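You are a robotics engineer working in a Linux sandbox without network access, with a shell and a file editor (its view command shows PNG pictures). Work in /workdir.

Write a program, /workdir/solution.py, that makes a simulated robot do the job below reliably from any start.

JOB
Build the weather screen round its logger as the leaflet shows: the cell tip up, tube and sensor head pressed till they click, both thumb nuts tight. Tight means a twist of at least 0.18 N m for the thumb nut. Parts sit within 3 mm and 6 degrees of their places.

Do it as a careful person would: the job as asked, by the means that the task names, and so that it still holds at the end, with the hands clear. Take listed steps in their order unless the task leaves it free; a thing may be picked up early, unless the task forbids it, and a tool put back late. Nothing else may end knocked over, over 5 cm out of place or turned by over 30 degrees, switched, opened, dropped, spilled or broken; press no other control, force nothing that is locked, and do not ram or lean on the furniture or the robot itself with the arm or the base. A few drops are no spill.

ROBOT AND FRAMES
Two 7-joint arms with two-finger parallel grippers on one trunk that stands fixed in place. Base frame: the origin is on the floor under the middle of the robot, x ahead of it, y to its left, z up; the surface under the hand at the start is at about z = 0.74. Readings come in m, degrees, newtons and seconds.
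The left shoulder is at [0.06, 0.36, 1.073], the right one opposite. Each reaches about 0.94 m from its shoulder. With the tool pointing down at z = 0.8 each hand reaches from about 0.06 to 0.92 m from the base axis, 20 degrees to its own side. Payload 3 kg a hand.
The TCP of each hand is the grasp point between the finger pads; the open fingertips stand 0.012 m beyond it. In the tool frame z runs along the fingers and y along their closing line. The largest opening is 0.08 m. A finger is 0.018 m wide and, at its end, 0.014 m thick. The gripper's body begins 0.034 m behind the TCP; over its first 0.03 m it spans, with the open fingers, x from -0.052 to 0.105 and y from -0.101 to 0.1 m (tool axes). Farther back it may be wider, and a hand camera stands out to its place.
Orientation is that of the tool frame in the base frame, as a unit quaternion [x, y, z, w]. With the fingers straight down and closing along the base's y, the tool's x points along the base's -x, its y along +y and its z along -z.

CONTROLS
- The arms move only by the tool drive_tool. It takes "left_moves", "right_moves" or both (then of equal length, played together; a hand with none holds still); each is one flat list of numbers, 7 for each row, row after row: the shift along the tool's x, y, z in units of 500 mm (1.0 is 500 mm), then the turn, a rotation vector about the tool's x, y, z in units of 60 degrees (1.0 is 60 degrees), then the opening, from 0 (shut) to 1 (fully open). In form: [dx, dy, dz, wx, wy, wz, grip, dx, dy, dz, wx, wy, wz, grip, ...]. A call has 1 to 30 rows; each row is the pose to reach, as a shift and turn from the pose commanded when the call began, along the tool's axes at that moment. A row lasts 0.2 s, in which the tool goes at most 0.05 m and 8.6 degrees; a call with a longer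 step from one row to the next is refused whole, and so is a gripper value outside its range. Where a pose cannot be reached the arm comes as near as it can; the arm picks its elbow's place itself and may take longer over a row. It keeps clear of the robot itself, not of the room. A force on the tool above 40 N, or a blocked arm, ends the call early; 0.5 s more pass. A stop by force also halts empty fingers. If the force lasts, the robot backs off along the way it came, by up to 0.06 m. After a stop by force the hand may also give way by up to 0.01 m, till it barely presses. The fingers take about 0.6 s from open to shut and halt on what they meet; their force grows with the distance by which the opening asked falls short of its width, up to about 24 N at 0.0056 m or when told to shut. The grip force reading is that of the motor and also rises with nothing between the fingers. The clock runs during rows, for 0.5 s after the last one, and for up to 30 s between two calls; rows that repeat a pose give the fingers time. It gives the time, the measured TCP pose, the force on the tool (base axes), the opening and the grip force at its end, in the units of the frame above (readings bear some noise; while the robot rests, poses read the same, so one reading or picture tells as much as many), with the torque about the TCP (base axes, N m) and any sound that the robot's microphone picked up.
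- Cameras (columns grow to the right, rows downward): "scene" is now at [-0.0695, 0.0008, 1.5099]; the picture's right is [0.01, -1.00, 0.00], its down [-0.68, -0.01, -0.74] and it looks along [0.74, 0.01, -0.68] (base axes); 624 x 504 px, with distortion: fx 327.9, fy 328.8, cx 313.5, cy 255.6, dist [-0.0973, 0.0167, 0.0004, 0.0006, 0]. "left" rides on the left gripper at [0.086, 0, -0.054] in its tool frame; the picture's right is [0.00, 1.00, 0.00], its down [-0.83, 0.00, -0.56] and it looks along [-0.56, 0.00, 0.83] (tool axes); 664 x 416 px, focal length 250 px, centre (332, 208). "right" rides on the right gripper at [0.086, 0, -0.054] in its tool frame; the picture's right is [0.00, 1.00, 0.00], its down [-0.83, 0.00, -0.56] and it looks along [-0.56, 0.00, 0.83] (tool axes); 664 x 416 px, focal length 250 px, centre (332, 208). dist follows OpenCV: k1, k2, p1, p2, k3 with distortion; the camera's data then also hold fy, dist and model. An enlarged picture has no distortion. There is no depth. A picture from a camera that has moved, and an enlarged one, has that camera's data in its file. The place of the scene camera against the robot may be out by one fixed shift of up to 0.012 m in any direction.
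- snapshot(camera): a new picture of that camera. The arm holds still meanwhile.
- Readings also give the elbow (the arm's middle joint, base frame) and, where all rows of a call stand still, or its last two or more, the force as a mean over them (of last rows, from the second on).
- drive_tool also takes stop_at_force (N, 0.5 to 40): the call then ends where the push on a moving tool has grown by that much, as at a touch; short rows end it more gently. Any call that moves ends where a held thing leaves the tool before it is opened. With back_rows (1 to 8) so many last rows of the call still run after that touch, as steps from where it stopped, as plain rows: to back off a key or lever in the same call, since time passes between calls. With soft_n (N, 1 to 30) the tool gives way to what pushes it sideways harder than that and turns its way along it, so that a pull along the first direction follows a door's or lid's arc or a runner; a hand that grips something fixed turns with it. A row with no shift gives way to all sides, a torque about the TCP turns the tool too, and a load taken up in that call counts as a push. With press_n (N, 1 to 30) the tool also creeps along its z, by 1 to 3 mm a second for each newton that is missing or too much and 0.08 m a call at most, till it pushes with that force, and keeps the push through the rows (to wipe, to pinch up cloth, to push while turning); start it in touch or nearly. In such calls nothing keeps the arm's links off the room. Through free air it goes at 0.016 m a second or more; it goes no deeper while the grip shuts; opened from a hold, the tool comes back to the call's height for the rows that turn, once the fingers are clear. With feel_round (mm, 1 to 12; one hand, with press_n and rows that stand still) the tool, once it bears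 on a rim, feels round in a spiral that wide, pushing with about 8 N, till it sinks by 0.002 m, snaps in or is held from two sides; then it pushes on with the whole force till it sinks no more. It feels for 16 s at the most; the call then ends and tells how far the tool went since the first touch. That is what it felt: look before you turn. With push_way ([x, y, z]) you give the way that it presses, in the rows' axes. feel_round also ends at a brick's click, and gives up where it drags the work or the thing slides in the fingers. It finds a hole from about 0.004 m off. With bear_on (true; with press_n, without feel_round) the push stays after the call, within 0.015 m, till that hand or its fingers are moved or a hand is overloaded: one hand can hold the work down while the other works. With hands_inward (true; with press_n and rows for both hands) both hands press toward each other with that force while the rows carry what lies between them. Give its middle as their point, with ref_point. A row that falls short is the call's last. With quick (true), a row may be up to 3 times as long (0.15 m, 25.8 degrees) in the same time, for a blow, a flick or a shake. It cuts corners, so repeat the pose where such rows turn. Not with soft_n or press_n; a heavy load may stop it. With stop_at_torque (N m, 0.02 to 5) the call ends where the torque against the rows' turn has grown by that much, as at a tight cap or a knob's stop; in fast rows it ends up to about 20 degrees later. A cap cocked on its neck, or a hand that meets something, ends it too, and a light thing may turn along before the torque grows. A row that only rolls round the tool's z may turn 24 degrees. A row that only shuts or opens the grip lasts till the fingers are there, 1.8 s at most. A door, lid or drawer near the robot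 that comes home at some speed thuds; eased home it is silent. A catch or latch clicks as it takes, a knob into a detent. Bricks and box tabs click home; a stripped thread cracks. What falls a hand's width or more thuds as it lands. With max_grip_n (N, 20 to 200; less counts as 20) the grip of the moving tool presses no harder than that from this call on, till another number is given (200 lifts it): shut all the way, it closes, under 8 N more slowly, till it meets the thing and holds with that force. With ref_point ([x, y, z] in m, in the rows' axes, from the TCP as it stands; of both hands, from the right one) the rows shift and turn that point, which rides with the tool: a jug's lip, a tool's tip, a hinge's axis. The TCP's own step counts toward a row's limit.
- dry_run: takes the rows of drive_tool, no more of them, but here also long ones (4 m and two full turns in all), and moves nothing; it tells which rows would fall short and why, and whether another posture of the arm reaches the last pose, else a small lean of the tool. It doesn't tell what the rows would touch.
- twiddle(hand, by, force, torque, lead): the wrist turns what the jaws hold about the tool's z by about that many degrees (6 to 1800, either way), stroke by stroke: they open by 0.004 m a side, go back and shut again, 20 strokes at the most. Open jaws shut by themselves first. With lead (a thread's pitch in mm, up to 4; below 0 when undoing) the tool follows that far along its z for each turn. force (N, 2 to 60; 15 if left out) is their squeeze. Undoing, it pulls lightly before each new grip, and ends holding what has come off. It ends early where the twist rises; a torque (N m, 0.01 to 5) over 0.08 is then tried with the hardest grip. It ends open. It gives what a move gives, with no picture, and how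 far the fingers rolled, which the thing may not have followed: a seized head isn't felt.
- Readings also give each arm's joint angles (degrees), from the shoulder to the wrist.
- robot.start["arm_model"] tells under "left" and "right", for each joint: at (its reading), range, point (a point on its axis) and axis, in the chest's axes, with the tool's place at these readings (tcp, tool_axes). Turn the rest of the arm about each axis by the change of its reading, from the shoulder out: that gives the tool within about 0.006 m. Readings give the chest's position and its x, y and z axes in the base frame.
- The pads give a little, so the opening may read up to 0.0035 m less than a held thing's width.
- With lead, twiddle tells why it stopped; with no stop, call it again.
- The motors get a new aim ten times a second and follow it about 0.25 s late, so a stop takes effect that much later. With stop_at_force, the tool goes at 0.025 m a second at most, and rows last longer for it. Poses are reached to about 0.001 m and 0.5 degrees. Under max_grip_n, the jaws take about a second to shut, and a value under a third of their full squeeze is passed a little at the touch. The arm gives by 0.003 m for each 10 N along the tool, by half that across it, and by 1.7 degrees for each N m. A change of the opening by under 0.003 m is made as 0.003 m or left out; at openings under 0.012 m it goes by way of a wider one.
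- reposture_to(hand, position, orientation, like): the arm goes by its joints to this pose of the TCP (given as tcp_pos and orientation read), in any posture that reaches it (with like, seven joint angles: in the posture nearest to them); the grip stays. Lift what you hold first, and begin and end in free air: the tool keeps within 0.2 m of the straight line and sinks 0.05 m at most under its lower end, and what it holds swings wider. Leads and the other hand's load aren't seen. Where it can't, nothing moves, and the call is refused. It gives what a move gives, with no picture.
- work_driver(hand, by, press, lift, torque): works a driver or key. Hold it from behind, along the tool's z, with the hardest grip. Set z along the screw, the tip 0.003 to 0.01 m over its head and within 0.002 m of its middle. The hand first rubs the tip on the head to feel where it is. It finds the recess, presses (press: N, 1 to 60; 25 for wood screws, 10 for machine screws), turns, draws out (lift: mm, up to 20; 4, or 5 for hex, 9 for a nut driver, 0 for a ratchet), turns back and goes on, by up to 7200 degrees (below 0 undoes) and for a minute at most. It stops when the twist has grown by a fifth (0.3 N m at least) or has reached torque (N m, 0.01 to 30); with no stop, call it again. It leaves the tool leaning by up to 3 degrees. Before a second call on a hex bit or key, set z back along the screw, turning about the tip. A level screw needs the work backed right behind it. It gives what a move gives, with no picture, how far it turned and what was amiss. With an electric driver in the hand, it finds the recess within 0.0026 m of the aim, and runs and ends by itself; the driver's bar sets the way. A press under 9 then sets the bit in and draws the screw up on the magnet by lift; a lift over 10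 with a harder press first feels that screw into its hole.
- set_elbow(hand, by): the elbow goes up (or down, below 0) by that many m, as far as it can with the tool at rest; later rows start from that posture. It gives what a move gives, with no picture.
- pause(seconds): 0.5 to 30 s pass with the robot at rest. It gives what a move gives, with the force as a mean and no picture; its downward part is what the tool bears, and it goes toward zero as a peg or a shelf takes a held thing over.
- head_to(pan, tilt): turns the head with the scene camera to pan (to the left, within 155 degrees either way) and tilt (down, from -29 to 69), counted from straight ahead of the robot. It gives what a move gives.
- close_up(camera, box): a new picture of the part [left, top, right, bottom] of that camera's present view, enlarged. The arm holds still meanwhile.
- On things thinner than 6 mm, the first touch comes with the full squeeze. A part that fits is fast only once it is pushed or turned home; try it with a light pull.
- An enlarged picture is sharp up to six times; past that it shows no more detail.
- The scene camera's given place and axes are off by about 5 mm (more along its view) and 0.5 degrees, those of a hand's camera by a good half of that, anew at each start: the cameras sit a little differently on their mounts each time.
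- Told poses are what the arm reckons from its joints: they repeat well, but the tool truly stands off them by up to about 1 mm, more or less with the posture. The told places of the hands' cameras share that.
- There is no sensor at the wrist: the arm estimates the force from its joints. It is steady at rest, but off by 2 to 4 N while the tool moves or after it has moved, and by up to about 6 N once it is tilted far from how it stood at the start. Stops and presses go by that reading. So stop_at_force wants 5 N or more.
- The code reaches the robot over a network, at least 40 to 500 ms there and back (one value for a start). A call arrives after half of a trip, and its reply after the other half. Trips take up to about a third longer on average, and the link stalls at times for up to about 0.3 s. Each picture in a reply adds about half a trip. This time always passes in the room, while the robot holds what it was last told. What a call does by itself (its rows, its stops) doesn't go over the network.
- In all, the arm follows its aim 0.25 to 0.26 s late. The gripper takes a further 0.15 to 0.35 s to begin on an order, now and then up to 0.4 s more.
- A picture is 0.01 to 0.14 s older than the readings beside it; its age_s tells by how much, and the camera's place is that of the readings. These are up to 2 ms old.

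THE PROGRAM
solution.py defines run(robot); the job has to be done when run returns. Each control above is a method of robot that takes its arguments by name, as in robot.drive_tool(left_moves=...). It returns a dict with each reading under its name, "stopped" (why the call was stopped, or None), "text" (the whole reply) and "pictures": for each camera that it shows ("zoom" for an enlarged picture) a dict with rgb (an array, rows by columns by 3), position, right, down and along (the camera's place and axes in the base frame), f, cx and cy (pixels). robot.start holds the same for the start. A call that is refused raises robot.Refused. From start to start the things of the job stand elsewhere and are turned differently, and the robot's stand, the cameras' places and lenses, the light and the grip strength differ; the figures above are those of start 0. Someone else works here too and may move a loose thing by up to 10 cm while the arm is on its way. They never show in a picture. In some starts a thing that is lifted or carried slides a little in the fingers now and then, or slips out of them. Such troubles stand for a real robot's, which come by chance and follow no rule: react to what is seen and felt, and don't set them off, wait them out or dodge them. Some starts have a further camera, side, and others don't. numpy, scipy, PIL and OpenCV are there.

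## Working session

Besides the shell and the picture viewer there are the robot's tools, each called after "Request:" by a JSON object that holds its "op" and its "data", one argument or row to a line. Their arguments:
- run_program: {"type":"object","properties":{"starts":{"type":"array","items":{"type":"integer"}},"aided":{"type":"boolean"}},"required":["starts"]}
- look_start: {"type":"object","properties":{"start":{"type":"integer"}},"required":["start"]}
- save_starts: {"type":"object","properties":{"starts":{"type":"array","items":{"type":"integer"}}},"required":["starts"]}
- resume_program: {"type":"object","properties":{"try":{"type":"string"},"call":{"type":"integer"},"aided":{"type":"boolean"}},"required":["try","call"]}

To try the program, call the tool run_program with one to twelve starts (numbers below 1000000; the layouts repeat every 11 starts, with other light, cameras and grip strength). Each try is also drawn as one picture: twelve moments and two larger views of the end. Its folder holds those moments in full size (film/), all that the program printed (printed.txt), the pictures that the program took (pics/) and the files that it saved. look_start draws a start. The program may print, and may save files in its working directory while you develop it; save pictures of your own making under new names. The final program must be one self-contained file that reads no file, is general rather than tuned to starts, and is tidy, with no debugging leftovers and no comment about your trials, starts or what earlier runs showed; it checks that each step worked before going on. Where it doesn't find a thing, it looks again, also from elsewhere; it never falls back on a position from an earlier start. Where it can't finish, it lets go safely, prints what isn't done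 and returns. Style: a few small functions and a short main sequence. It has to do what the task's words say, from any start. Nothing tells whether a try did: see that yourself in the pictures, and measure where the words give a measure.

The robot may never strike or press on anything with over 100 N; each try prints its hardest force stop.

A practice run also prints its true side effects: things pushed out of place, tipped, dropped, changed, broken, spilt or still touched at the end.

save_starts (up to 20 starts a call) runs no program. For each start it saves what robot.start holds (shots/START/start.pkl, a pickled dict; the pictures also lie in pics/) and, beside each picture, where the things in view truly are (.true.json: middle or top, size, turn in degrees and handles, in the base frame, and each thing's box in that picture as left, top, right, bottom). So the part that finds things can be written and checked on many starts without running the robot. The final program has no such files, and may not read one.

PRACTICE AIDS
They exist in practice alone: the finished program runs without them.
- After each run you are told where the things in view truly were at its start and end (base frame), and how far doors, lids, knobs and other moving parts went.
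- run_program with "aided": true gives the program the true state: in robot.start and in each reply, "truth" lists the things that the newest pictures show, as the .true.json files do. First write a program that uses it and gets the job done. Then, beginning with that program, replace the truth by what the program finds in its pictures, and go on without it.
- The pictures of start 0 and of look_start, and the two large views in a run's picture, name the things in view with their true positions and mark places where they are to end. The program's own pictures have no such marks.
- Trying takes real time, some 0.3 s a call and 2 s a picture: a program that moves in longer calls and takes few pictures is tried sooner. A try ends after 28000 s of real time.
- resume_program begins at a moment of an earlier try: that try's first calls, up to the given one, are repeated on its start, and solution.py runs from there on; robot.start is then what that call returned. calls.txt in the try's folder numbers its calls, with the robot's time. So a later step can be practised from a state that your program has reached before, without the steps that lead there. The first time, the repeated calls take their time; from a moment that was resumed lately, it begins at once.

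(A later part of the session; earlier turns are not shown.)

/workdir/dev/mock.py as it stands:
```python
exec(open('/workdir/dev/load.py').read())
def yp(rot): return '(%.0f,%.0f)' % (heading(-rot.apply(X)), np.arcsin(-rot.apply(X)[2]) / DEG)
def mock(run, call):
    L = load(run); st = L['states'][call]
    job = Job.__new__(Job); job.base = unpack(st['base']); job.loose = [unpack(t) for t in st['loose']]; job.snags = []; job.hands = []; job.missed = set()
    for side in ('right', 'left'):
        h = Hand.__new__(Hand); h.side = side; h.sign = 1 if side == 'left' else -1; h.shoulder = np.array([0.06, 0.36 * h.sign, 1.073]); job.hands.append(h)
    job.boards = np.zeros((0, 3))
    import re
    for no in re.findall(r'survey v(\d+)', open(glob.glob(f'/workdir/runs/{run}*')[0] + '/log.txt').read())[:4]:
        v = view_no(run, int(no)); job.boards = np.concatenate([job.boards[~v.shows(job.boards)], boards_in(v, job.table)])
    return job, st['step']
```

```bash
cd /workdir && sed -n 1,330p dev/d_job.py
```

```text
# ---------------------------------------------------------------- the job

# Spots of the table that a hand looks at, y toward its own side, in the order in which it tries them.
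SPOTS = [(0.66, 0.3), (0.87, 0.3), (0.76, 0.0), (0.6, 0.05), (0.9, 0.1), (0.58, 0.45), (0.86, 0.5)]
# Views of the base for calibration: distance, yaw toward the other side, pitch.
ROUND_THE_BASE = [(0.38, 46, 22), (0.23, 70, 5), (0.23, 60, 35), (0.23, -20, 35), (0.25, -20, 5)]
ATTEMPTS = 5


class Job:
    """The two hands and what is known of the table."""

    def __init__(self, robot):
        self.robot, self.hands = robot, [Hand(robot, 'right'), Hand(robot, 'left')]
        self.troubles = Setback, robot.Refused, ValueError, cv2.error
        self.base = Thing('base', TABLE * Z)
        self.loose = []  # the parts that have been seen and are not yet on the base
        self.boards = np.zeros((0, 3))  # points on their tops
        self.missed = set()  # the kinds of which a part may have fallen over
        self.snags = []  # in the present step: what the fingers met, and what turned out to be no part

    @property
    def table(self):
        return self.base.pos[2]

    def other(self, hand):
        return self.hands[hand is self.hands[0]]

    def besides(self, part):
        return [thing for thing in self.loose + [self.base] if thing is not part]

    def look(self, hand, point, field):
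        hands = [(h.pos, h.rot, hand_boxes(h.width)) for h in self.hands]
        return View(hand.picture(point, field), hand.mount, hands, hand.white)

    def travel(self, hand, pos, rot, opening=FULL_OPENING):
        hanging = max(25, GRIPS[hand.held.kind].height if hand.held else 0) * MM
        try:
            hand.travel(pos, rot, self.table + self.base.top + hanging + 20 * MM, opening)
        except Blocked:
            self.snags.append([hand.wrist(pos, rot)])
            raise

    def withdraw(self, hand, pos, rot):
        """Brings the hand to a pose in free air, where the arm has room to unwind."""
        self.travel(hand, pos, rot)
        if hand.wound:
            hand.unwind()

    def park(self, hand):
        self.withdraw(hand, np.array([0.55, 0.35 * hand.sign, self.table + 0.28]), pointing(0, 0))

    def watch(self, hand, beside=0):
        """Brings the hand to where it sees the top of the rods, across the other hand's heading."""
        yaw = -hand.sign * np.clip(46 - hand.sign * beside, 32, 80)
        self.withdraw(hand, *hand.viewpoint(self.base.world(ROD_TOP * Z), 0.4, yaw, 22, 9))

    def view_of(self, hand, spot):
        point = np.array([spot[0], spot[1] * hand.sign, self.table])
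        yaw = heading(point - hand.shoulder)
        self.travel(hand, *hand.viewpoint(point, 0.37, yaw, -10 if span(point, hand.shoulder) < 0.83 else 0))
        return self.look(hand, point, 0.3)

    def find_base(self):
        for spot, hand in itertools.product(sorted(SPOTS, key=lambda spot: spot[1]), self.hands):
            self.park(self.other(hand))
            view = self.view_of(hand, spot)
            fits = [standing(view, self.base.at(place, LEVEL), slack=5) for place in blobs(view, 'base', self.table)]
            base, quality = best(fits)
            if quality > 0.45:
                self.base = base
                return
        raise Setback('the base was not found')

    def calibrate(self, hand):
        self.park(self.other(hand))
        middle, views = self.base.world(0.07 * Z), []
        for distance, yaw, pitch in ROUND_THE_BASE:
            self.travel(hand, *hand.viewpoint(middle, distance, -hand.sign * yaw, pitch))
            views.append(self.look(hand, middle, 0.19))
        hand.mount, self.base = calibrate(views, self.base)
        white = np.median([circle(view, view.log, self.base, 30 * MM, DISC_TOP) for view in views], (0, 1))
        hand.white = hand.white + white - white[1]

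    def survey(self, hand, spot):
        """Looks at a spot of the table and brings what is known of it up to date."""
        view = self.view_of(hand, spot)
        self.loose = [t for t in self.loose if not view.shows(t.middle + t.solid.radius * round_z(4)).all()]
        self.boards = np.concatenate([self.boards[~view.shows(self.boards)], boards_in(view, self.table)])
        found = [fit for kind in GRIPS for fit in parts_in(view, kind, self.table, [self.base])]
        found += [fit for kind in sorted(self.missed) for fit in fallen_in(view, kind, self.table, [self.base])]
        for thing, _ in sorted(found, key=lambda fit: -fit[1]):
            if not any(thing.overlaps(known) for known in self.loose + [self.base]):
                self.loose.append(thing)

    # ------------------------------------------------------------ taking a part

    def obstacles(self, things, near):
        """Points on the things, the boards and the snags round a place, and under what overhangs."""
        points = np.concatenate([thing.surface for thing in things] + [self.boards] + self.snags)
        points = np.concatenate([points, points - 35 * MM * Z])
        points = points[(points[:, 2] > self.table) & (np.hypot(*(points - near).T[:2]) < 0.35)]
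        return np.concatenate([points, [near - Z]])

    def strain(self, hand, rot, pos, opening, points, ample=8 * MM):
        """How awkward that pose is for the hand; infinite where it cannot be had."""
        reach, askew = min(hand.spare_reach(pos + up * Z, rot) for up in (0, 0.06)), heading(-rot.apply(X))
        room = hand.clearance(pos, rot, opening, points, self.table) if reach > 2 * MM and abs(askew) < 95 else 0
        if room < 2 * MM:
            return np.inf
        return 3 * max(0, 1 - reach / 0.02) ** 2 + 5 * max(0, 1 - room / ample) ** 2 + (askew / 50) ** 2

    def grasp(self, hand, rot, part, points):
        """The cost, the TCP's place and the opening to take the part, if need be with the edges of the pads."""
        pos, opening = part.grasp(rot)
        on_board = part.extent(Z)[0] > self.table + 0.4 * BOARD
        pos[2] = max(pos[2], self.table + BOARD * on_board + FINGERTIPS)
        for shift in 0, 5, -5:
            shifted = pos + shift * MM * np.cross(rot.apply(Y), Z)
            cost = self.strain(hand, rot, shifted, opening, points, 14 * MM)
            if cost < np.inf:
                return cost + abs(shift), shifted, opening
        return np.inf, pos, opening

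    def ways_on(self, hand, part, step, points):
        """Ways to take a standing part and put it on, as (cost, orientation at the part, at the base).
        Its holes tell how a plate has to be turned; other parts go on best square to the rods' line."""
        grip, yaws = GRIPS[part.kind], np.arange(-88, 89, 8)
        pos, opening = self.base.seat(step, step.leave + grip.height).pos, (grip.width + grip.leave) * MM
        stack = self.base.surface[self.base.surface[:, 2] > pos[2] - 0.06]
        slant = LEVEL if part.plumb else Rot.from_rotvec(np.cross(Z, part.axis))
        for pitch in range(10, 41, 5):
            here = [slant * pointing(yaw, pitch) for yaw in yaws]
            there = [pointing(yaw, pitch) for yaw in half_turn(yaws + self.base.yaw - (part.yaw if part.wide else 90))]
            first = [self.grasp(hand, rot, part, points)[0] for rot in here]
            second = [self.strain(hand, rot, pos, opening, stack, 6 * MM) for rot in there]
            for i in range(len(yaws)):
                j = i if part.wide else np.argmin(second + (yaws / 15) ** 2)
                yield first[i] + second[j] + ((pitch - 15) / 20) ** 2, here[i], there[j]

    def ways_up(self, hand, part, points):
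        """Ways to take a fallen part, best those from which the hand can pitch it farthest toward upright.
        A short one that is hemmed in may be taken askew or by its ends."""
        asides = (0, 12, -12, 24, -24, 90, 78, 102) if part.solid.height < 0.04 else (0,)
        for aside, back, pitch in itertools.product(asides, (0, 180), range(-42, 23, 8)):
            rot = pointing(heading(part.axis) + aside + back, pitch)
            gain = max((pointing(0, last) * rot.inv()).apply(part.axis)[2] for last in (25, -42))
            askew = abs(np.sin(2 * np.arcsin(0.999 * rot.apply(Y) @ part.axis)))
            yield self.grasp(hand, rot, part, points)[0] - 30 * gain + 15 * askew, rot, None

    def plan(self, part, step):
        """The hand for this part and how it is turned at the part and at the base, or None."""
        if any(span(part.middle, snag[0]) < 8 * MM for snag in self.snags):
            return None
        points = self.obstacles(self.besides(part), part.pos)
        for hand in sorted(self.hands, key=lambda h: span(h.shoulder, part.pos)):
            ways = self.ways_on(hand, part, step, points) if part.upright else self.ways_up(hand, part, points)
            cost, here, there = min(ways, key=lambda way: way[0])
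            if cost < np.inf:
                return hand, here, there

    def choose(self, step):
        """A part for this step that can be taken, a fallen one first; looks round if none is known."""
        for spot, hand in [(None, None)] + list(itertools.product(SPOTS, self.hands)):
            if spot:
                self.missed.add(step.kind)
                self.watch(self.other(hand))
                self.survey(hand, spot)
            for part in sorted(self.loose, key=lambda t: (t.plumb, span(t.pos, self.base.pos))):
                plan = part.kind == step.kind and self.plan(part, step)
                if plan:
                    return part, *plan
        self.snags.clear()
        raise Setback(f'no {step.kind} was found within reach')

    def approach(self, step):
        """Brings a hand to just over a part, and looks again till that stays where it was seen."""
        for _ in range(8):
            part, hand, here, there = self.choose(step)
            if part.upright:
                self.watch(self.other(hand), heading(-there.apply(X)))
            else:
                self.park(self.other(hand))
            if hand.wound:
                self.watch(hand)
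            points = self.obstacles(self.besides(part), part.pos)
            _, pos, opening = self.grasp(hand, here, part, points)
            self.travel(hand, np.r_[pos[:2], part.extent(Z)[1] + 24 * MM], here, opening)
            self.loose.remove(part)
            seen, quality = resting(self.look(hand, part.middle, part.field), part, self.besides(part))
            cost, pos, _ = self.grasp(hand, here, seen, points)
            swing, spin = np.linalg.norm(seen.axis - part.axis) / DEG, abs(half_turn(seen.yaw - part.yaw))
            turned = max(swing, spin) > 4 if part.wide else swing > 11
            if quality < 0.5:
                self.snags.append([part.middle])
                self.survey(hand, part.pos[:2] * [1, hand.sign])
            elif turned or span(seen.pivot, part.pivot) > 7 * MM or cost == np.inf:
                self.loose.append(seen)
            else:
                return hand, seen, pos, there
        raise Setback(f'the {step.kind} did not stay where it was seen')

    def take(self, hand, part, pos):
        """Grips the part with the TCP at that place, and lifts it."""
        hand.move(np.r_[pos[:2], hand.pos[2] - 4 * MM], within=1.1 * MM)
        way, opening = hand.pos[2] - pos[2], hand.opening
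        if hand.lower(way if part.upright else way + 4 * MM, 3 * MM) < way - 3 * MM:
            tips = lattice([0], [opening / 2 + 7 * MM, -opening / 2 - 7 * MM], [14 * MM])
            self.snags.append(hand.pos + hand.rot.apply(tips))
            raise Setback(f'the fingers met something on the way down to the {part.kind}')
        hand.grip(0)
        widths = np.array([GRIPS[part.kind].width * MM] + [part.solid.height - MM] * (not part.upright))
        if abs(hand.width - widths).min() > 3 * MM:
            hand.grip(opening)
            raise Setback(f'the fingers did not close on the {part.kind}')
        hand.part, hand.source = part, (hand.pos, hand.rot)
        hand.drive(hand.pos + 0.03 * Z, step=8 * MM, rest=0)

    def set_down(self, hand, pos, rot):
        self.travel(hand, pos + 15 * MM * Z, rot)
        hand.lower(18 * MM, 1.5 * MM)
        self.let_go(hand)

    def ways_down(self, hand, place):
        """Ways to let the held part go over that place, best those in which it is low and well short of tipping."""
        points, opening = self.obstacles(self.loose + [self.base], place), hand.width + 10 * MM
        for rot in itertools.starmap(pointing, itertools.product(range(-90, 91, 30), range(-70, 56, 5))):
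            part = hand.held.at(rot.apply(hand.held.pos), rot * hand.held.rot)
            lean, hanging = np.arccos(0.9999 * part.axis[2]) / part.solid.tipping, -part.extent(Z)[0]
            pos = place + max(hanging, hand_depth(rot, opening) + 5 * MM) * Z
            cost = self.strain(hand, rot, pos, opening, points) - 40 * span(pos, self.base.pos)
            cost += 100 * max(0, -hand.sign * hand.wrist(pos, rot)[1])
            yield cost + 40 * lean ** 2 + (pos[2] - place[2] - hanging) / MM + 6 * abs(part.axis[1]), pos, rot

    def stand_up(self, hand):
        """Turns the held part as near to upright as the hand can, and lets it settle on the bare table."""
        places = sorted(bare_places(self.view_of(hand, (0.64, 0.15)), self.table), key=lambda p: span(p, hand.shoulder))
        ways = [way for place in places[:30:3] for way in self.ways_down(hand, place) if way[0] < np.inf]
        if not ways:
            raise Setback('there is no room on the table')
        _, pos, rot = min(ways, key=lambda way: way[0])
        self.missed.add(hand.held.kind)
        self.set_down(hand, pos, rot)
        self.survey(hand, pos[:2] * [1, hand.sign])

    def fetch(self, step):
        """Takes a part for this step, after standing it up if need be; gives the hand and its way at the base."""
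        for _ in range(6):
            hand, part, pos, there = self.approach(step)
            self.take(hand, part, pos)
            if part.upright:
                return hand, there
            self.stand_up(hand)
        raise Setback(f'the {step.kind} would not stand')

    # ------------------------------------------------------------ putting it on

    def holding_at(self, hand, goal, rot):
        """The pose of the tool, near that orientation, in which the held part is at the goal."""
        part = rot * hand.held.rot
        rot = Rot.from_rotvec(np.cross(part.apply(Z), goal.axis)) * rot
        if goal.wide:
            rot = turn(Z, half_turn(goal.yaw - heading((rot * hand.held.rot).apply(X)))) * rot
        return goal.pos - rot.apply(hand.held.pos), rot

    def anchor(self, views, places, part):
        """Corrects the views by the base, and finely by its posts at these places."""
        if not any([align(view, self.base, [part]) for view in views]):
            raise Setback('the base is not where it was')
        for view in views:
            align(view, self.base.posts(*places), [self.base, part])

    def sight(self, hand, step):
        """Measures the part in the fingers, and then with both cameras where it is against what it goes onto."""
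        part = hand.part
        foot = part.world(0.2 * part.solid.height * Z)
        views = [self.look(h, foot, part.field) for h in (hand, self.other(hand))]
        part, quality = in_fingers(views[0], part, hand.rot, [self.base])
        if quality < 0.5:
            raise Setback(f'the {part.kind} does not sit right in the fingers')
        offset = part.pos - views[0].eye
        self.anchor(views, RODS if part.wide else [step.x], part)
        hand.part = triangulate(views, part.at(views[0].eye + offset, part.rot), [self.base])

    def line_up(self, hand, step, rot):
        """Brings the held part to just over the place where it goes on."""
        height = ROD_TOP / MM + 12
        self.travel(hand, *self.holding_at(hand, self.base.seat(step, height), rot))
        for _ in range(5):
            self.sight(hand, step)
            pos, rot = self.holding_at(hand, self.base.seat(step, height), hand.rot)
            if np.linalg.norm(pos - hand.pos) < 2.5 * MM and (rot * hand.rot.inv()).magnitude() < 3 * DEG:
                return hand.move(*self.holding_at(hand, self.base.seat(step, step.mouth + 4), rot), within=1.1 * MM)
            hand.move(pos, rot, within=1.2 * MM)
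        raise Setback(f'the {step.kind} could not be lined up')

    def short_of(self, hand, height):
        return hand.part.pos[2] - self.table - height * MM

    def sink(self, hand, height, pace, within, feel):
        """Lowers the held part to that height, in mm; where it meets something, it may feel round for the way."""
        if self.short_of(hand, height) > 0:
            hand.lower(self.short_of(hand, height), pace * MM, force=11)
        if feel and self.short_of(hand, height) > within * MM:
            hand.press(10, feel_round=3)
        return self.short_of(hand, height) < within * MM

    def insert(self, hand, step, rot):
        """Puts the held part onto its rod or into its socket; after a miss it lifts it and looks again."""
        for attempt in range(4):
            self.line_up(hand, step, rot)
            if self.sink(hand, step.mouth - 5, 1.5, 1.5, attempt) and self.sink(hand, step.leave, 3, 6, attempt):
                return
            hand.move(hand.pos + (15 * MM - self.short_of(hand, step.mouth)) * Z)
        raise Setback(f'the {step.kind} did not go on')

    def let_go(self, hand):
        grip, above = GRIPS[hand.held.kind], hand.pos + 0.04 * Z
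        hand.grip(max(hand.width, grip.width * MM) + grip.leave * MM)
        hand.move(above, within=5 * MM)

    def is_home(self, step):
        """Whether a camera sees the part of this step at its height."""
        part = self.base.seat(step)
        for hand in sorted(self.hands, key=lambda h: -span(h.pos, part.pos)):
            view = self.look(hand, part.middle, part.field)
            align(view, self.base, [part])
            seen, quality = refine([view], part, [0.5, 0.5, 4, 1, 1, 1], [self.base])
            if quality > 0.4 and abs(seen.pos[2] - part.pos[2]) < 2 * MM:
                return True
```

```bash
cd /workdir && sed -n 331,800p dev/d_job.py
```

```text
        return False

    def push_home(self, hand, step):
        """Presses on the part's top with shut fingers."""
        hand.grip(0)
        hand.move(self.base.seat(step).world((SOLIDS[step.kind].height + 25 * MM) * Z), within=1.1 * MM)
        hand.lower(15 * MM, 1.5 * MM)
        hand.press(30)
        hand.move(hand.pos + 0.04 * Z)

    def fit(self, step):
        hand, rot = self.fetch(step)
        hand.clicked = step.kind not in CLICKING
        self.insert(hand, step, rot)
        if not hand.clicked:
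            hand.press(28)
        self.let_go(hand)
        if not hand.clicked:
            self.push_home(hand, step)
        if not hand.clicked:
            raise Setback(f'the {step.kind} did not click')

    def locate(self, step):
        """Measures the base anew, in case it has been pushed or moved. The part of this step may be on it."""
        for hand in self.hands:
            self.watch(hand)
        base = self.base
        for field, limit, pace in (0.2, 16, 1), (0.4, 120, 4), (0.2, 6, 1):
            views = [self.look(hand, base.world(0.08 * Z), field) for hand in self.hands]
            base = search(views, base, steps_over(x=(limit, pace), y=(limit, pace)), pace, [base.seat(step)])
            base, _ = refine(views, base, [3, 3, 0, 0, 0, 0], [base.seat(step)])
            if pace == 1 and all([align(view, base, [base.seat(step)]) for view in views]):
                others = [base, base.seat(step)]
                rods = search(views, base.posts(*RODS), steps_over(rz=(30, 1)), 1, others)
                self.base = base.at(base.pos, refine(views, rods, [1, 1, 0.2, 0, 0, 2], others)[0].rot)
                return
        raise Setback('the base is not where it was')

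    def tighten(self, step):
        """Turns the nut down, centring the fingers on it now and then, till it takes the full twist."""
        nut = self.base.seat(step, (step.home + step.mouth) / 2)
        self.base.pieces = [(s, at) for s, at in self.base.pieces if s is not nut.solid or at[0] * step.x < 0]
        hand = min(self.hands, key=lambda h: span(h.shoulder, nut.pos))
        self.watch(self.other(hand))
        rot = pointing(heading(nut.pos - hand.shoulder), 0)
        self.travel(hand, nut.world(63 * MM * Z), rot, 40 * MM)
        nut = search([self.look(hand, nut.pivot, nut.field)], nut, steps_over(z=(4, 1)), 1, [self.base])
        for _ in range(9):
            nut, _ = refine([self.look(hand, nut.pivot, nut.field)], nut, [3, 3, 2, 0, 0, 0], [self.base])
            hand.move(nut.grasp(rot)[0], rot, within=1.1 * MM)
            if hand.screw(480):
                hand.move(hand.pos + 0.04 * Z)
                return self.locate(step)
            nut.pos[2] -= 480 / 360 * LEAD * MM
        raise Setback('the nut did not get tight')

    # ------------------------------------------------------------ when a step goes wrong

    def stand_clear(self):
        """Takes both hands away from the work, the farther one first. What one holds is put back,
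        or else on the bare table."""
        for hand in sorted(self.hands, key=lambda h: -span(h.pos, self.base.pos)):
            with contextlib.suppress(*self.troubles):
                if hand.held:
                    self.set_down(hand, *hand.source)
            with contextlib.suppress(*self.troubles):
                if hand.held:
                    self.stand_up(hand)
                self.park(hand)

    def recover(self, step):
        self.missed.add(step.kind)
        self.stand_clear()
        self.locate(step)
        for hand in self.hands:
            for spot in SPOTS[:2]:
                self.survey(hand, spot)
            self.watch(hand)

    def persist(self, task):
        """Tries a task till it works; it is told whether it has been tried before."""
        for attempt in range(ATTEMPTS - 1):
            with contextlib.suppress(*self.troubles):
                return task(again=attempt > 0)
        task(again=True)

    def get_ready(self, again):
        """Finds the base, calibrates each camera on it and finds the parts."""
        if again:
            self.stand_clear()
        self.find_base()
        for hand in self.hands:
            self.calibrate(hand)
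            for spot in SPOTS[:2]:
                self.survey(hand, spot)

    def do(self, action, step, again):
        """Does a step and sees that its part is home. After a setback it looks round first."""
        if again:
            self.recover(step)
        if not again or step in TIGHT_NUTS or not self.is_home(step):
            action(step)
            if not self.is_home(step):
                raise Setback(f'the {step.kind} is not home')
        self.base.pieces.append((SOLIDS[step.kind], np.array([step.x, 0, step.home]) * MM))
        self.snags.clear()


def run(robot):
    job = Job(robot)
    to_do = [(job.fit, step) for step in LEAFLET] + [(job.tighten, step) for step in TIGHT_NUTS]
    try:
        job.persist(job.get_ready)
        while to_do:
            job.persist(partial(job.do, *to_do[0]))
            del to_do[0]
        print('The weather screen is built.')
    except job.troubles as trouble:
        print(f'Stopped: {trouble}. Not done:', ', '.join(f'{action.__name__} {step.kind}' for action, step in to_do))
    job.stand_clear()
```

```bash
cd /workdir && cat tmp/t21.py && cat dev/plain.py && cat tmp/t27.py && python tmp/t21.py 057_start152 4 0.5 178 189 190 193 196 199 202 379 391 392 394 396 && ls runs/057_start152/pics | wc -l
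```

```text
exec(open('/workdir/dev/load.py').read())
run, nos = sys.argv[1], sys.argv[4:]
ims = [label(cv2.rotate(cv2.imread(f'/workdir/runs/{run}/pics/{n}_zoom.png'), cv2.ROTATE_180), n) for n in nos]
sheet(ims, '/workdir/tmp/a.png', int(sys.argv[2]), float(sys.argv[3]))
exec(open('/workdir/dev/mock.py').read())
GAZE = Rot.from_matrix(np.array([[0, 1, 0], [-0.8269, 0, -0.5624], [-0.5624, 0, 0.8269]]).T)
def pic(run, no, mount=np.zeros(6), white=np.zeros(3), width=0.08):
    p = json.load(open(f'/workdir/runs/{run}/pics/{no:03d}_zoom.json')); p = {k: np.array(v) for k, v in p.items()}
    p['rgb'] = cv2.imread(f'/workdir/runs/{run}/pics/{no:03d}_zoom.png')[..., ::-1].copy()
    rot = View(p).told * GAZE.inv(); pos = p['position'] - rot.apply([0.086, 0, -0.054])
    return View(p, mount, [(pos, rot, hand_boxes(width))], white)
def plain(run):
    nos = sorted(int(os.path.basename(n)[:3]) for n in glob.glob(f'/workdir/runs/{run}/pics/*zoom.png'))
    job = Job.__new__(Job); job.base = Thing('base', TABLE * Z); job.loose = []; job.snags = []; job.hands = []; job.missed = set(); job.boards = np.zeros((0, 3))
    v = pic(run, nos[0]); job.base = best([standing(v, job.base.at(p, LEVEL), slack=5) for p in blobs(v, 'base', job.table)])[0]
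    for side, ns in ('right', nos[1:6]), ('left', nos[8:13]):
        h = Hand.__new__(Hand); h.side = side; h.sign = 1 if side == 'left' else -1; h.shoulder = np.array([0.06, 0.36 * h.sign, 1.073]); job.hands.append(h)
        views = [pic(run, n) for n in ns]; h.mount, job.base = calibrate(views, job.base)
        white = np.median([circle(view, view.log, job.base, 30 * MM, DISC_TOP) for view in views], (0, 1)); h.white = white - white[1]
    def survey(hand, no):
        v = pic(run, no, hand.mount, hand.white); job.view_of = lambda *a: v; job.survey(hand, None); return v
    return job, survey
exec(open('/workdir/dev/plain.py').read())
run = '057_start157'
job, survey = plain(run)
print(job.base.pos * 1000, job.base.yaw, [h.mount * 1000 for h in job.hands])
for step in LEAFLET[:2]: job.base.pieces.append((SOLIDS[step.kind], np.array([step.x, 0, step.home]) * MM))
ims = []
for no in 130, 131, 156, 157:
    v = pic(run, no); h = job.hands[int(v.eye[1] > 0) if no > 131 else int(no == 131)]; v = pic(run, no, h.mount, h.white, 0.08 if no != 131 else 0.067)
    part = job.base.seat(LEAFLET[2]); eye = v.eye; ims.append(label(overlay(v, [job.base, part]), f'{no} before'))
    ok = align(v, job.base, [part]); seen, q = refine([v], part, [0.5, 0.5, 4, 1, 1, 1], [job.base])
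    print(no, h.side, ok, (v.eye - eye) * 1000, (seen.pos - part.pos) * 1000, q)
    ims.append(label(overlay(v, [job.base, seen]), f'{no} {q:.2f}'))
sheet(ims[1::2], '/workdir/tmp/a.png', 2, 1)[ WARN:0@0.271] global loadsave.cpp:275 findDecoder imread_('/workdir/runs/057_start152/pics/196_zoom.png'): can't open/read file: check file path/integrity
Traceback (most recent call last):
  File "/workdir/tmp/t21.py", line 4, in <module>
    sheet(ims, '/workdir/tmp/a.png', int(sys.argv[2]), float(sys.argv[3]))
    ~~~~~^^^^^^^^^^^^^^^^^^^^^^^^^^^^^^^^^^^^^^^^^^^^^^^^^^^^^^^^^^^^^^^^^
  File "<string>", line 21, in sheet
cv2.error: OpenCV(4.12.0) /io/opencv/modules/imgproc/src/resize.cpp:4208: error: (-215:Assertion failed) !ssize.empty() in function 'resize'
```

View /workdir/tmp/fin057.png

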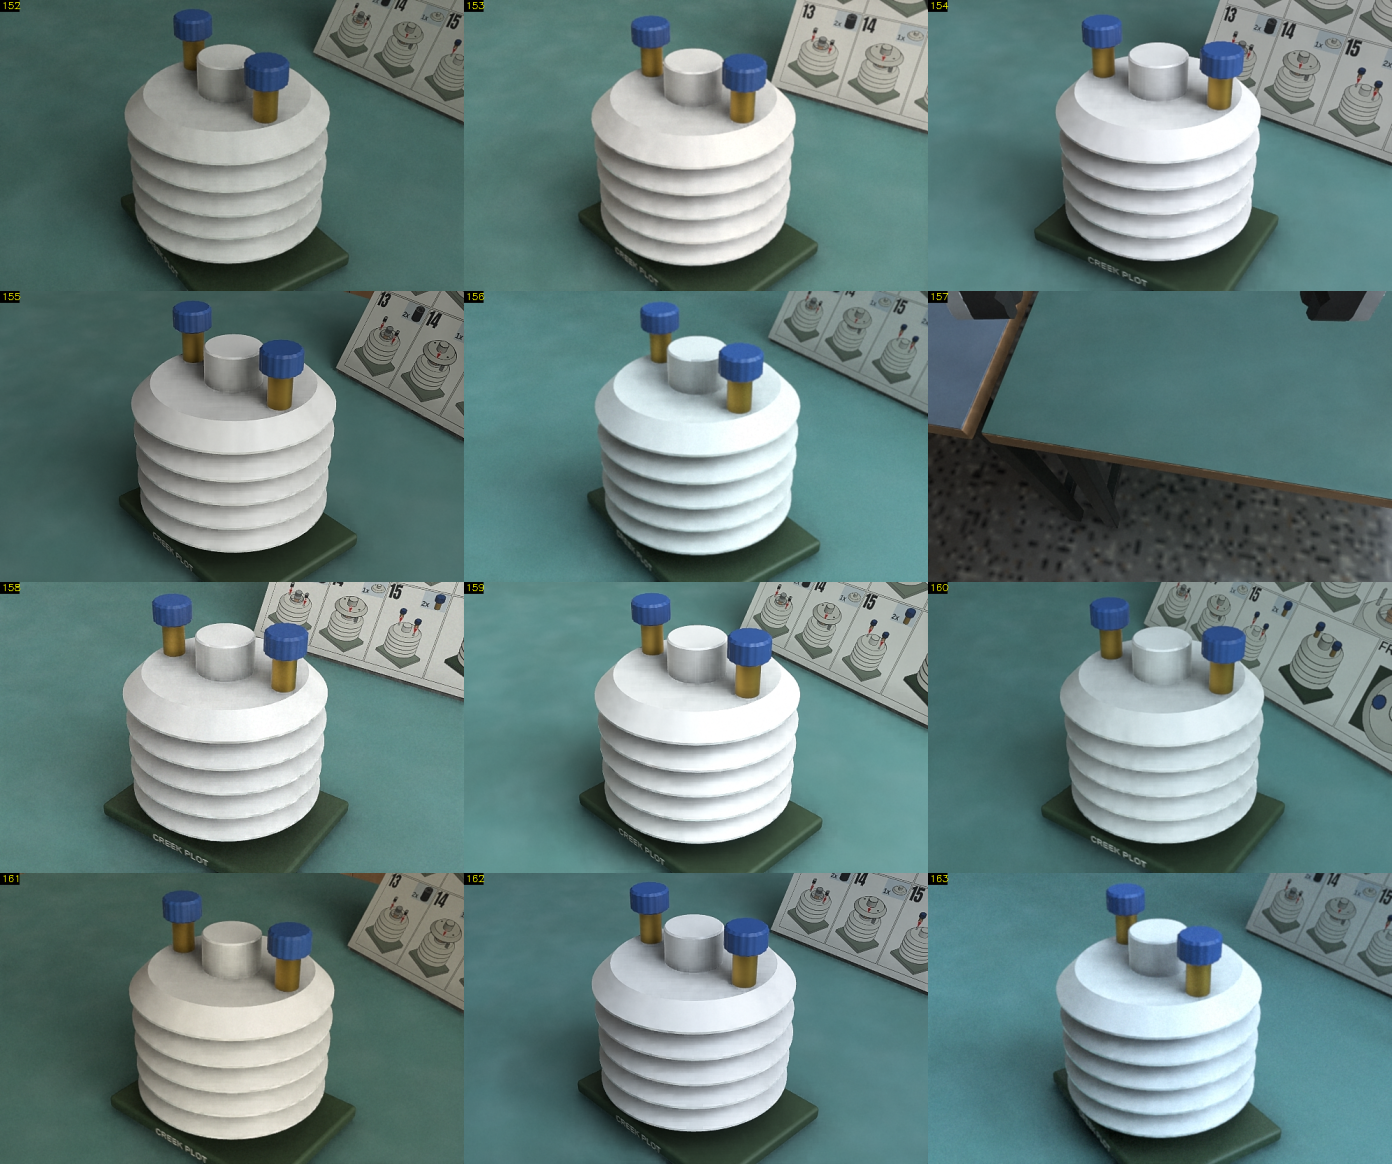

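```bash
cd /workdir && ls runs/057_start152/pics | grep zoom.png | cut -c1-3 | tr '\n' ' '; echo; ls runs/057_start160/pics | grep zoom.png | cut -c1-3 | tr '\n' ' '; echo; python tmp/t21.py 057_start152 4 0.5 178 189 190 193 379 391 392 394 396 409 416 425
```

```text
004 006 009 012 018 022 025 028 034 036 040 045 049 052 055 062 073 074 081 086 096 097 104 110 120 121 128 134 143 144 151 156 165 166 172 178 189 190 193 195 199 202 205 206 210 219 220 226 232 240 241 248 252 261 262 268 274 282 284 290 295 304 305 311 316 324 325 331 337 345 346 353 358 367 368 376 379 391 392 394 396 400 402 404 405 409 416 425 428 436 444 448 455 463 467 474 482 486 493 501 505 509 516 524 529 530 532 534 537 539 542 543 547 555 563 567 571 578 586 589 594 597 600 603 607 610 615 618 621 624 627 631 634 637 640 643 648 649 651 653 657 659 661 662 666 674 675 682 685 693 694 703 706 714 715 721 725 733 734 740 746 754 755 761 765 773 774 780 783 791 792 799 803 804 807 810 814 817 822 823 824 827 828 832 835 838 842 847 848 849 
003 007 009 013 018 022 025 027 032 035 038 043 047 053 056 059 062 067 071 074 076 083 085 089 094 097 101 103 110 119 120 128 133 142 143 151 157 166 167 174 180 188 189 196 201 212 213 215 217 221 223 225 226 231 239 247 252 260 261 268 273 282 283 289 295 303 304 311 315 324 325 331 332 338 344 352 353 359 365 373 374 381 385 393 394 401 406 414 415 417 418 425 431 439 440 449 452 460 461 468 471 479 480 488 492 500 501 507 511 520 521 527 531 539 540 547 551 559 560 562 563 569 572 581 582 584 585 591 595 596 600 603 607 610 616 617 618 622 623 626 630 634 637 643 644 645 
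```

View /workdir/tmp/a.png

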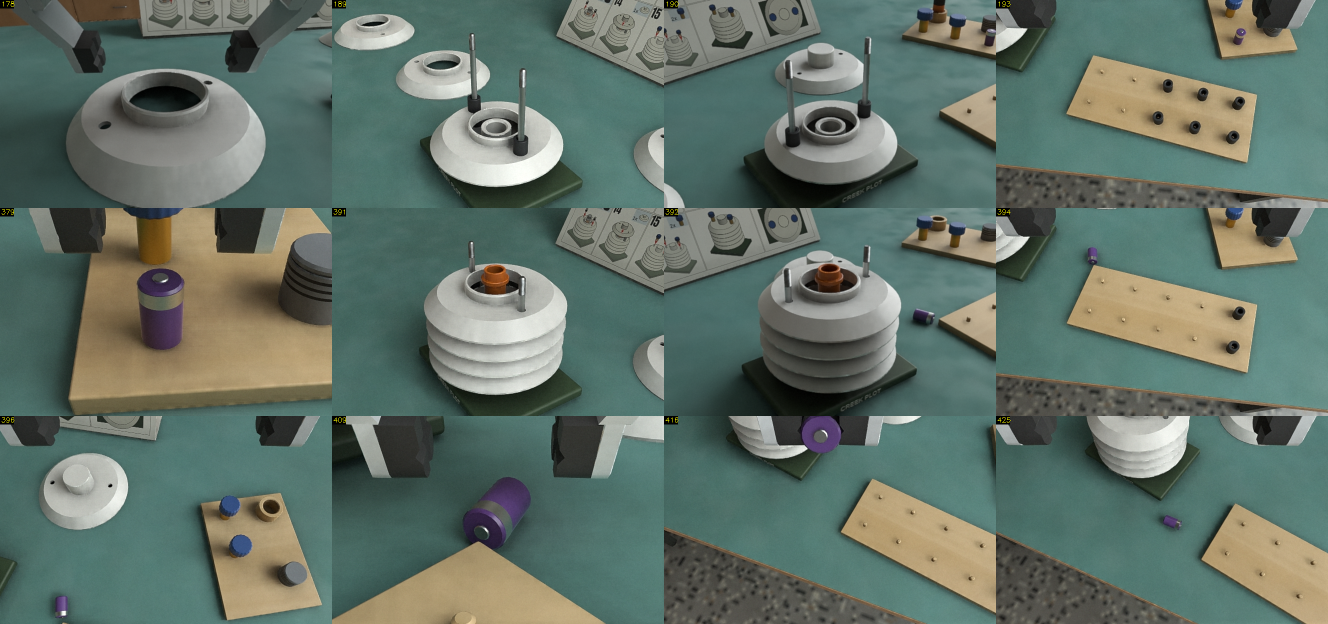

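```bash
cd /workdir && python tmp/t21.py 057_start152 5 0.42 428 436 444 448 455 463 467 474 482 486 493 501 505 509 516 524 547 555 563 567 571 578 586 589 594 597 600 666 674 675
```

```text
(no output)
```

View /workdir/tmp/a.png

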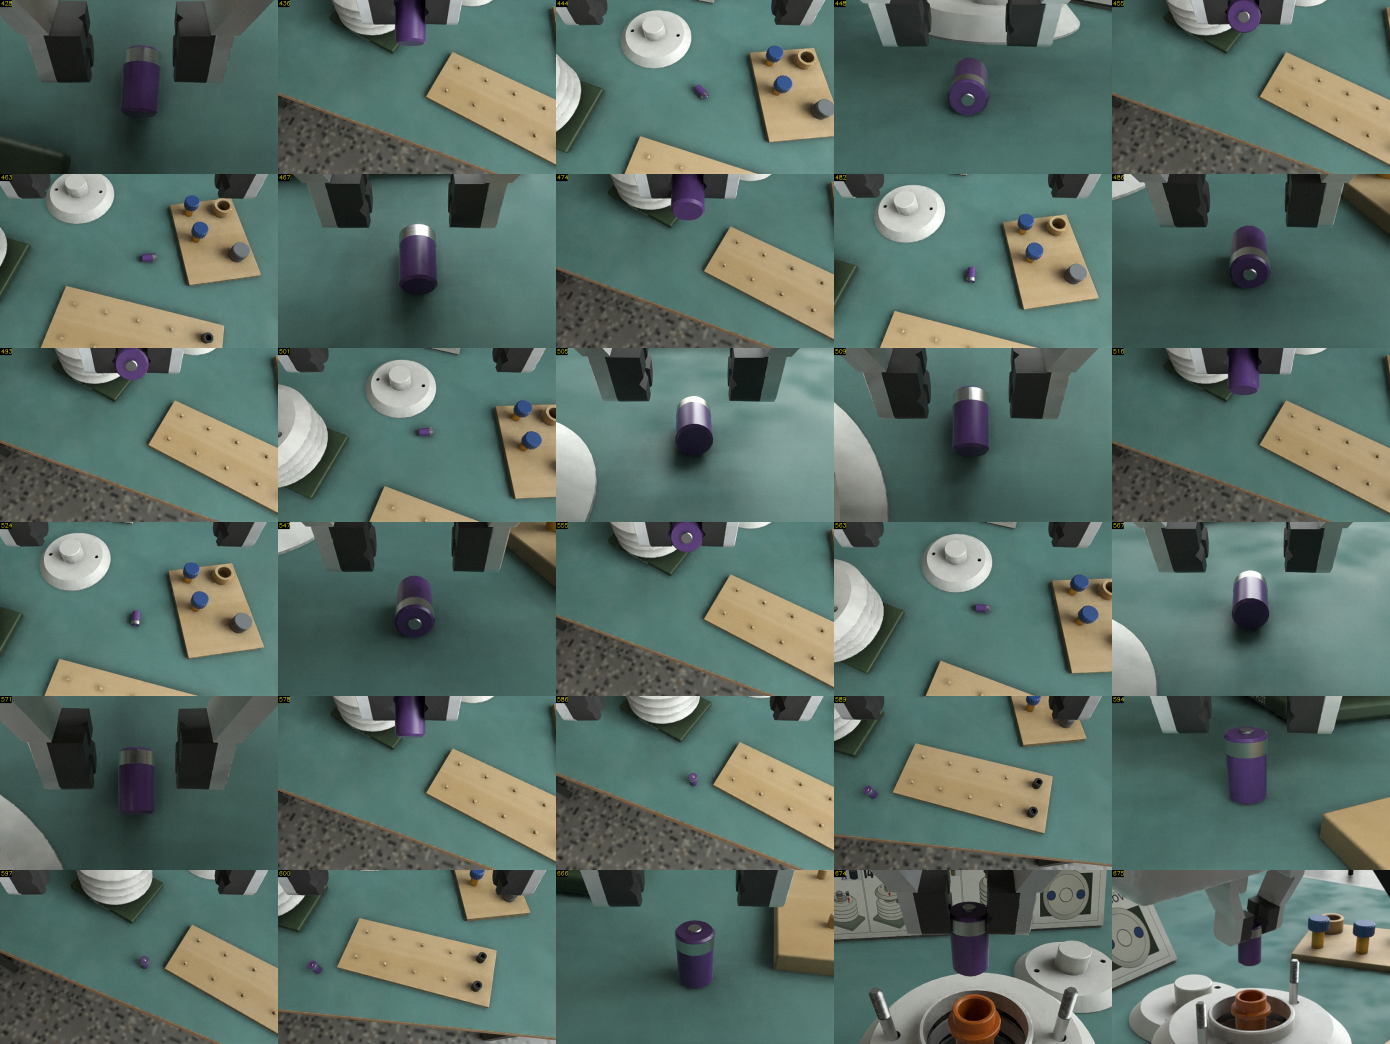

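```bash
cd /workdir && python tmp/t21.py 057_start160 5 0.42 003 007 009 013 018 022 032 035 038 043 047 053 083 085 089 094 097 196 201 212 213 215 217 231 239 247 252 260 331 332
```

```text
(no output)
```

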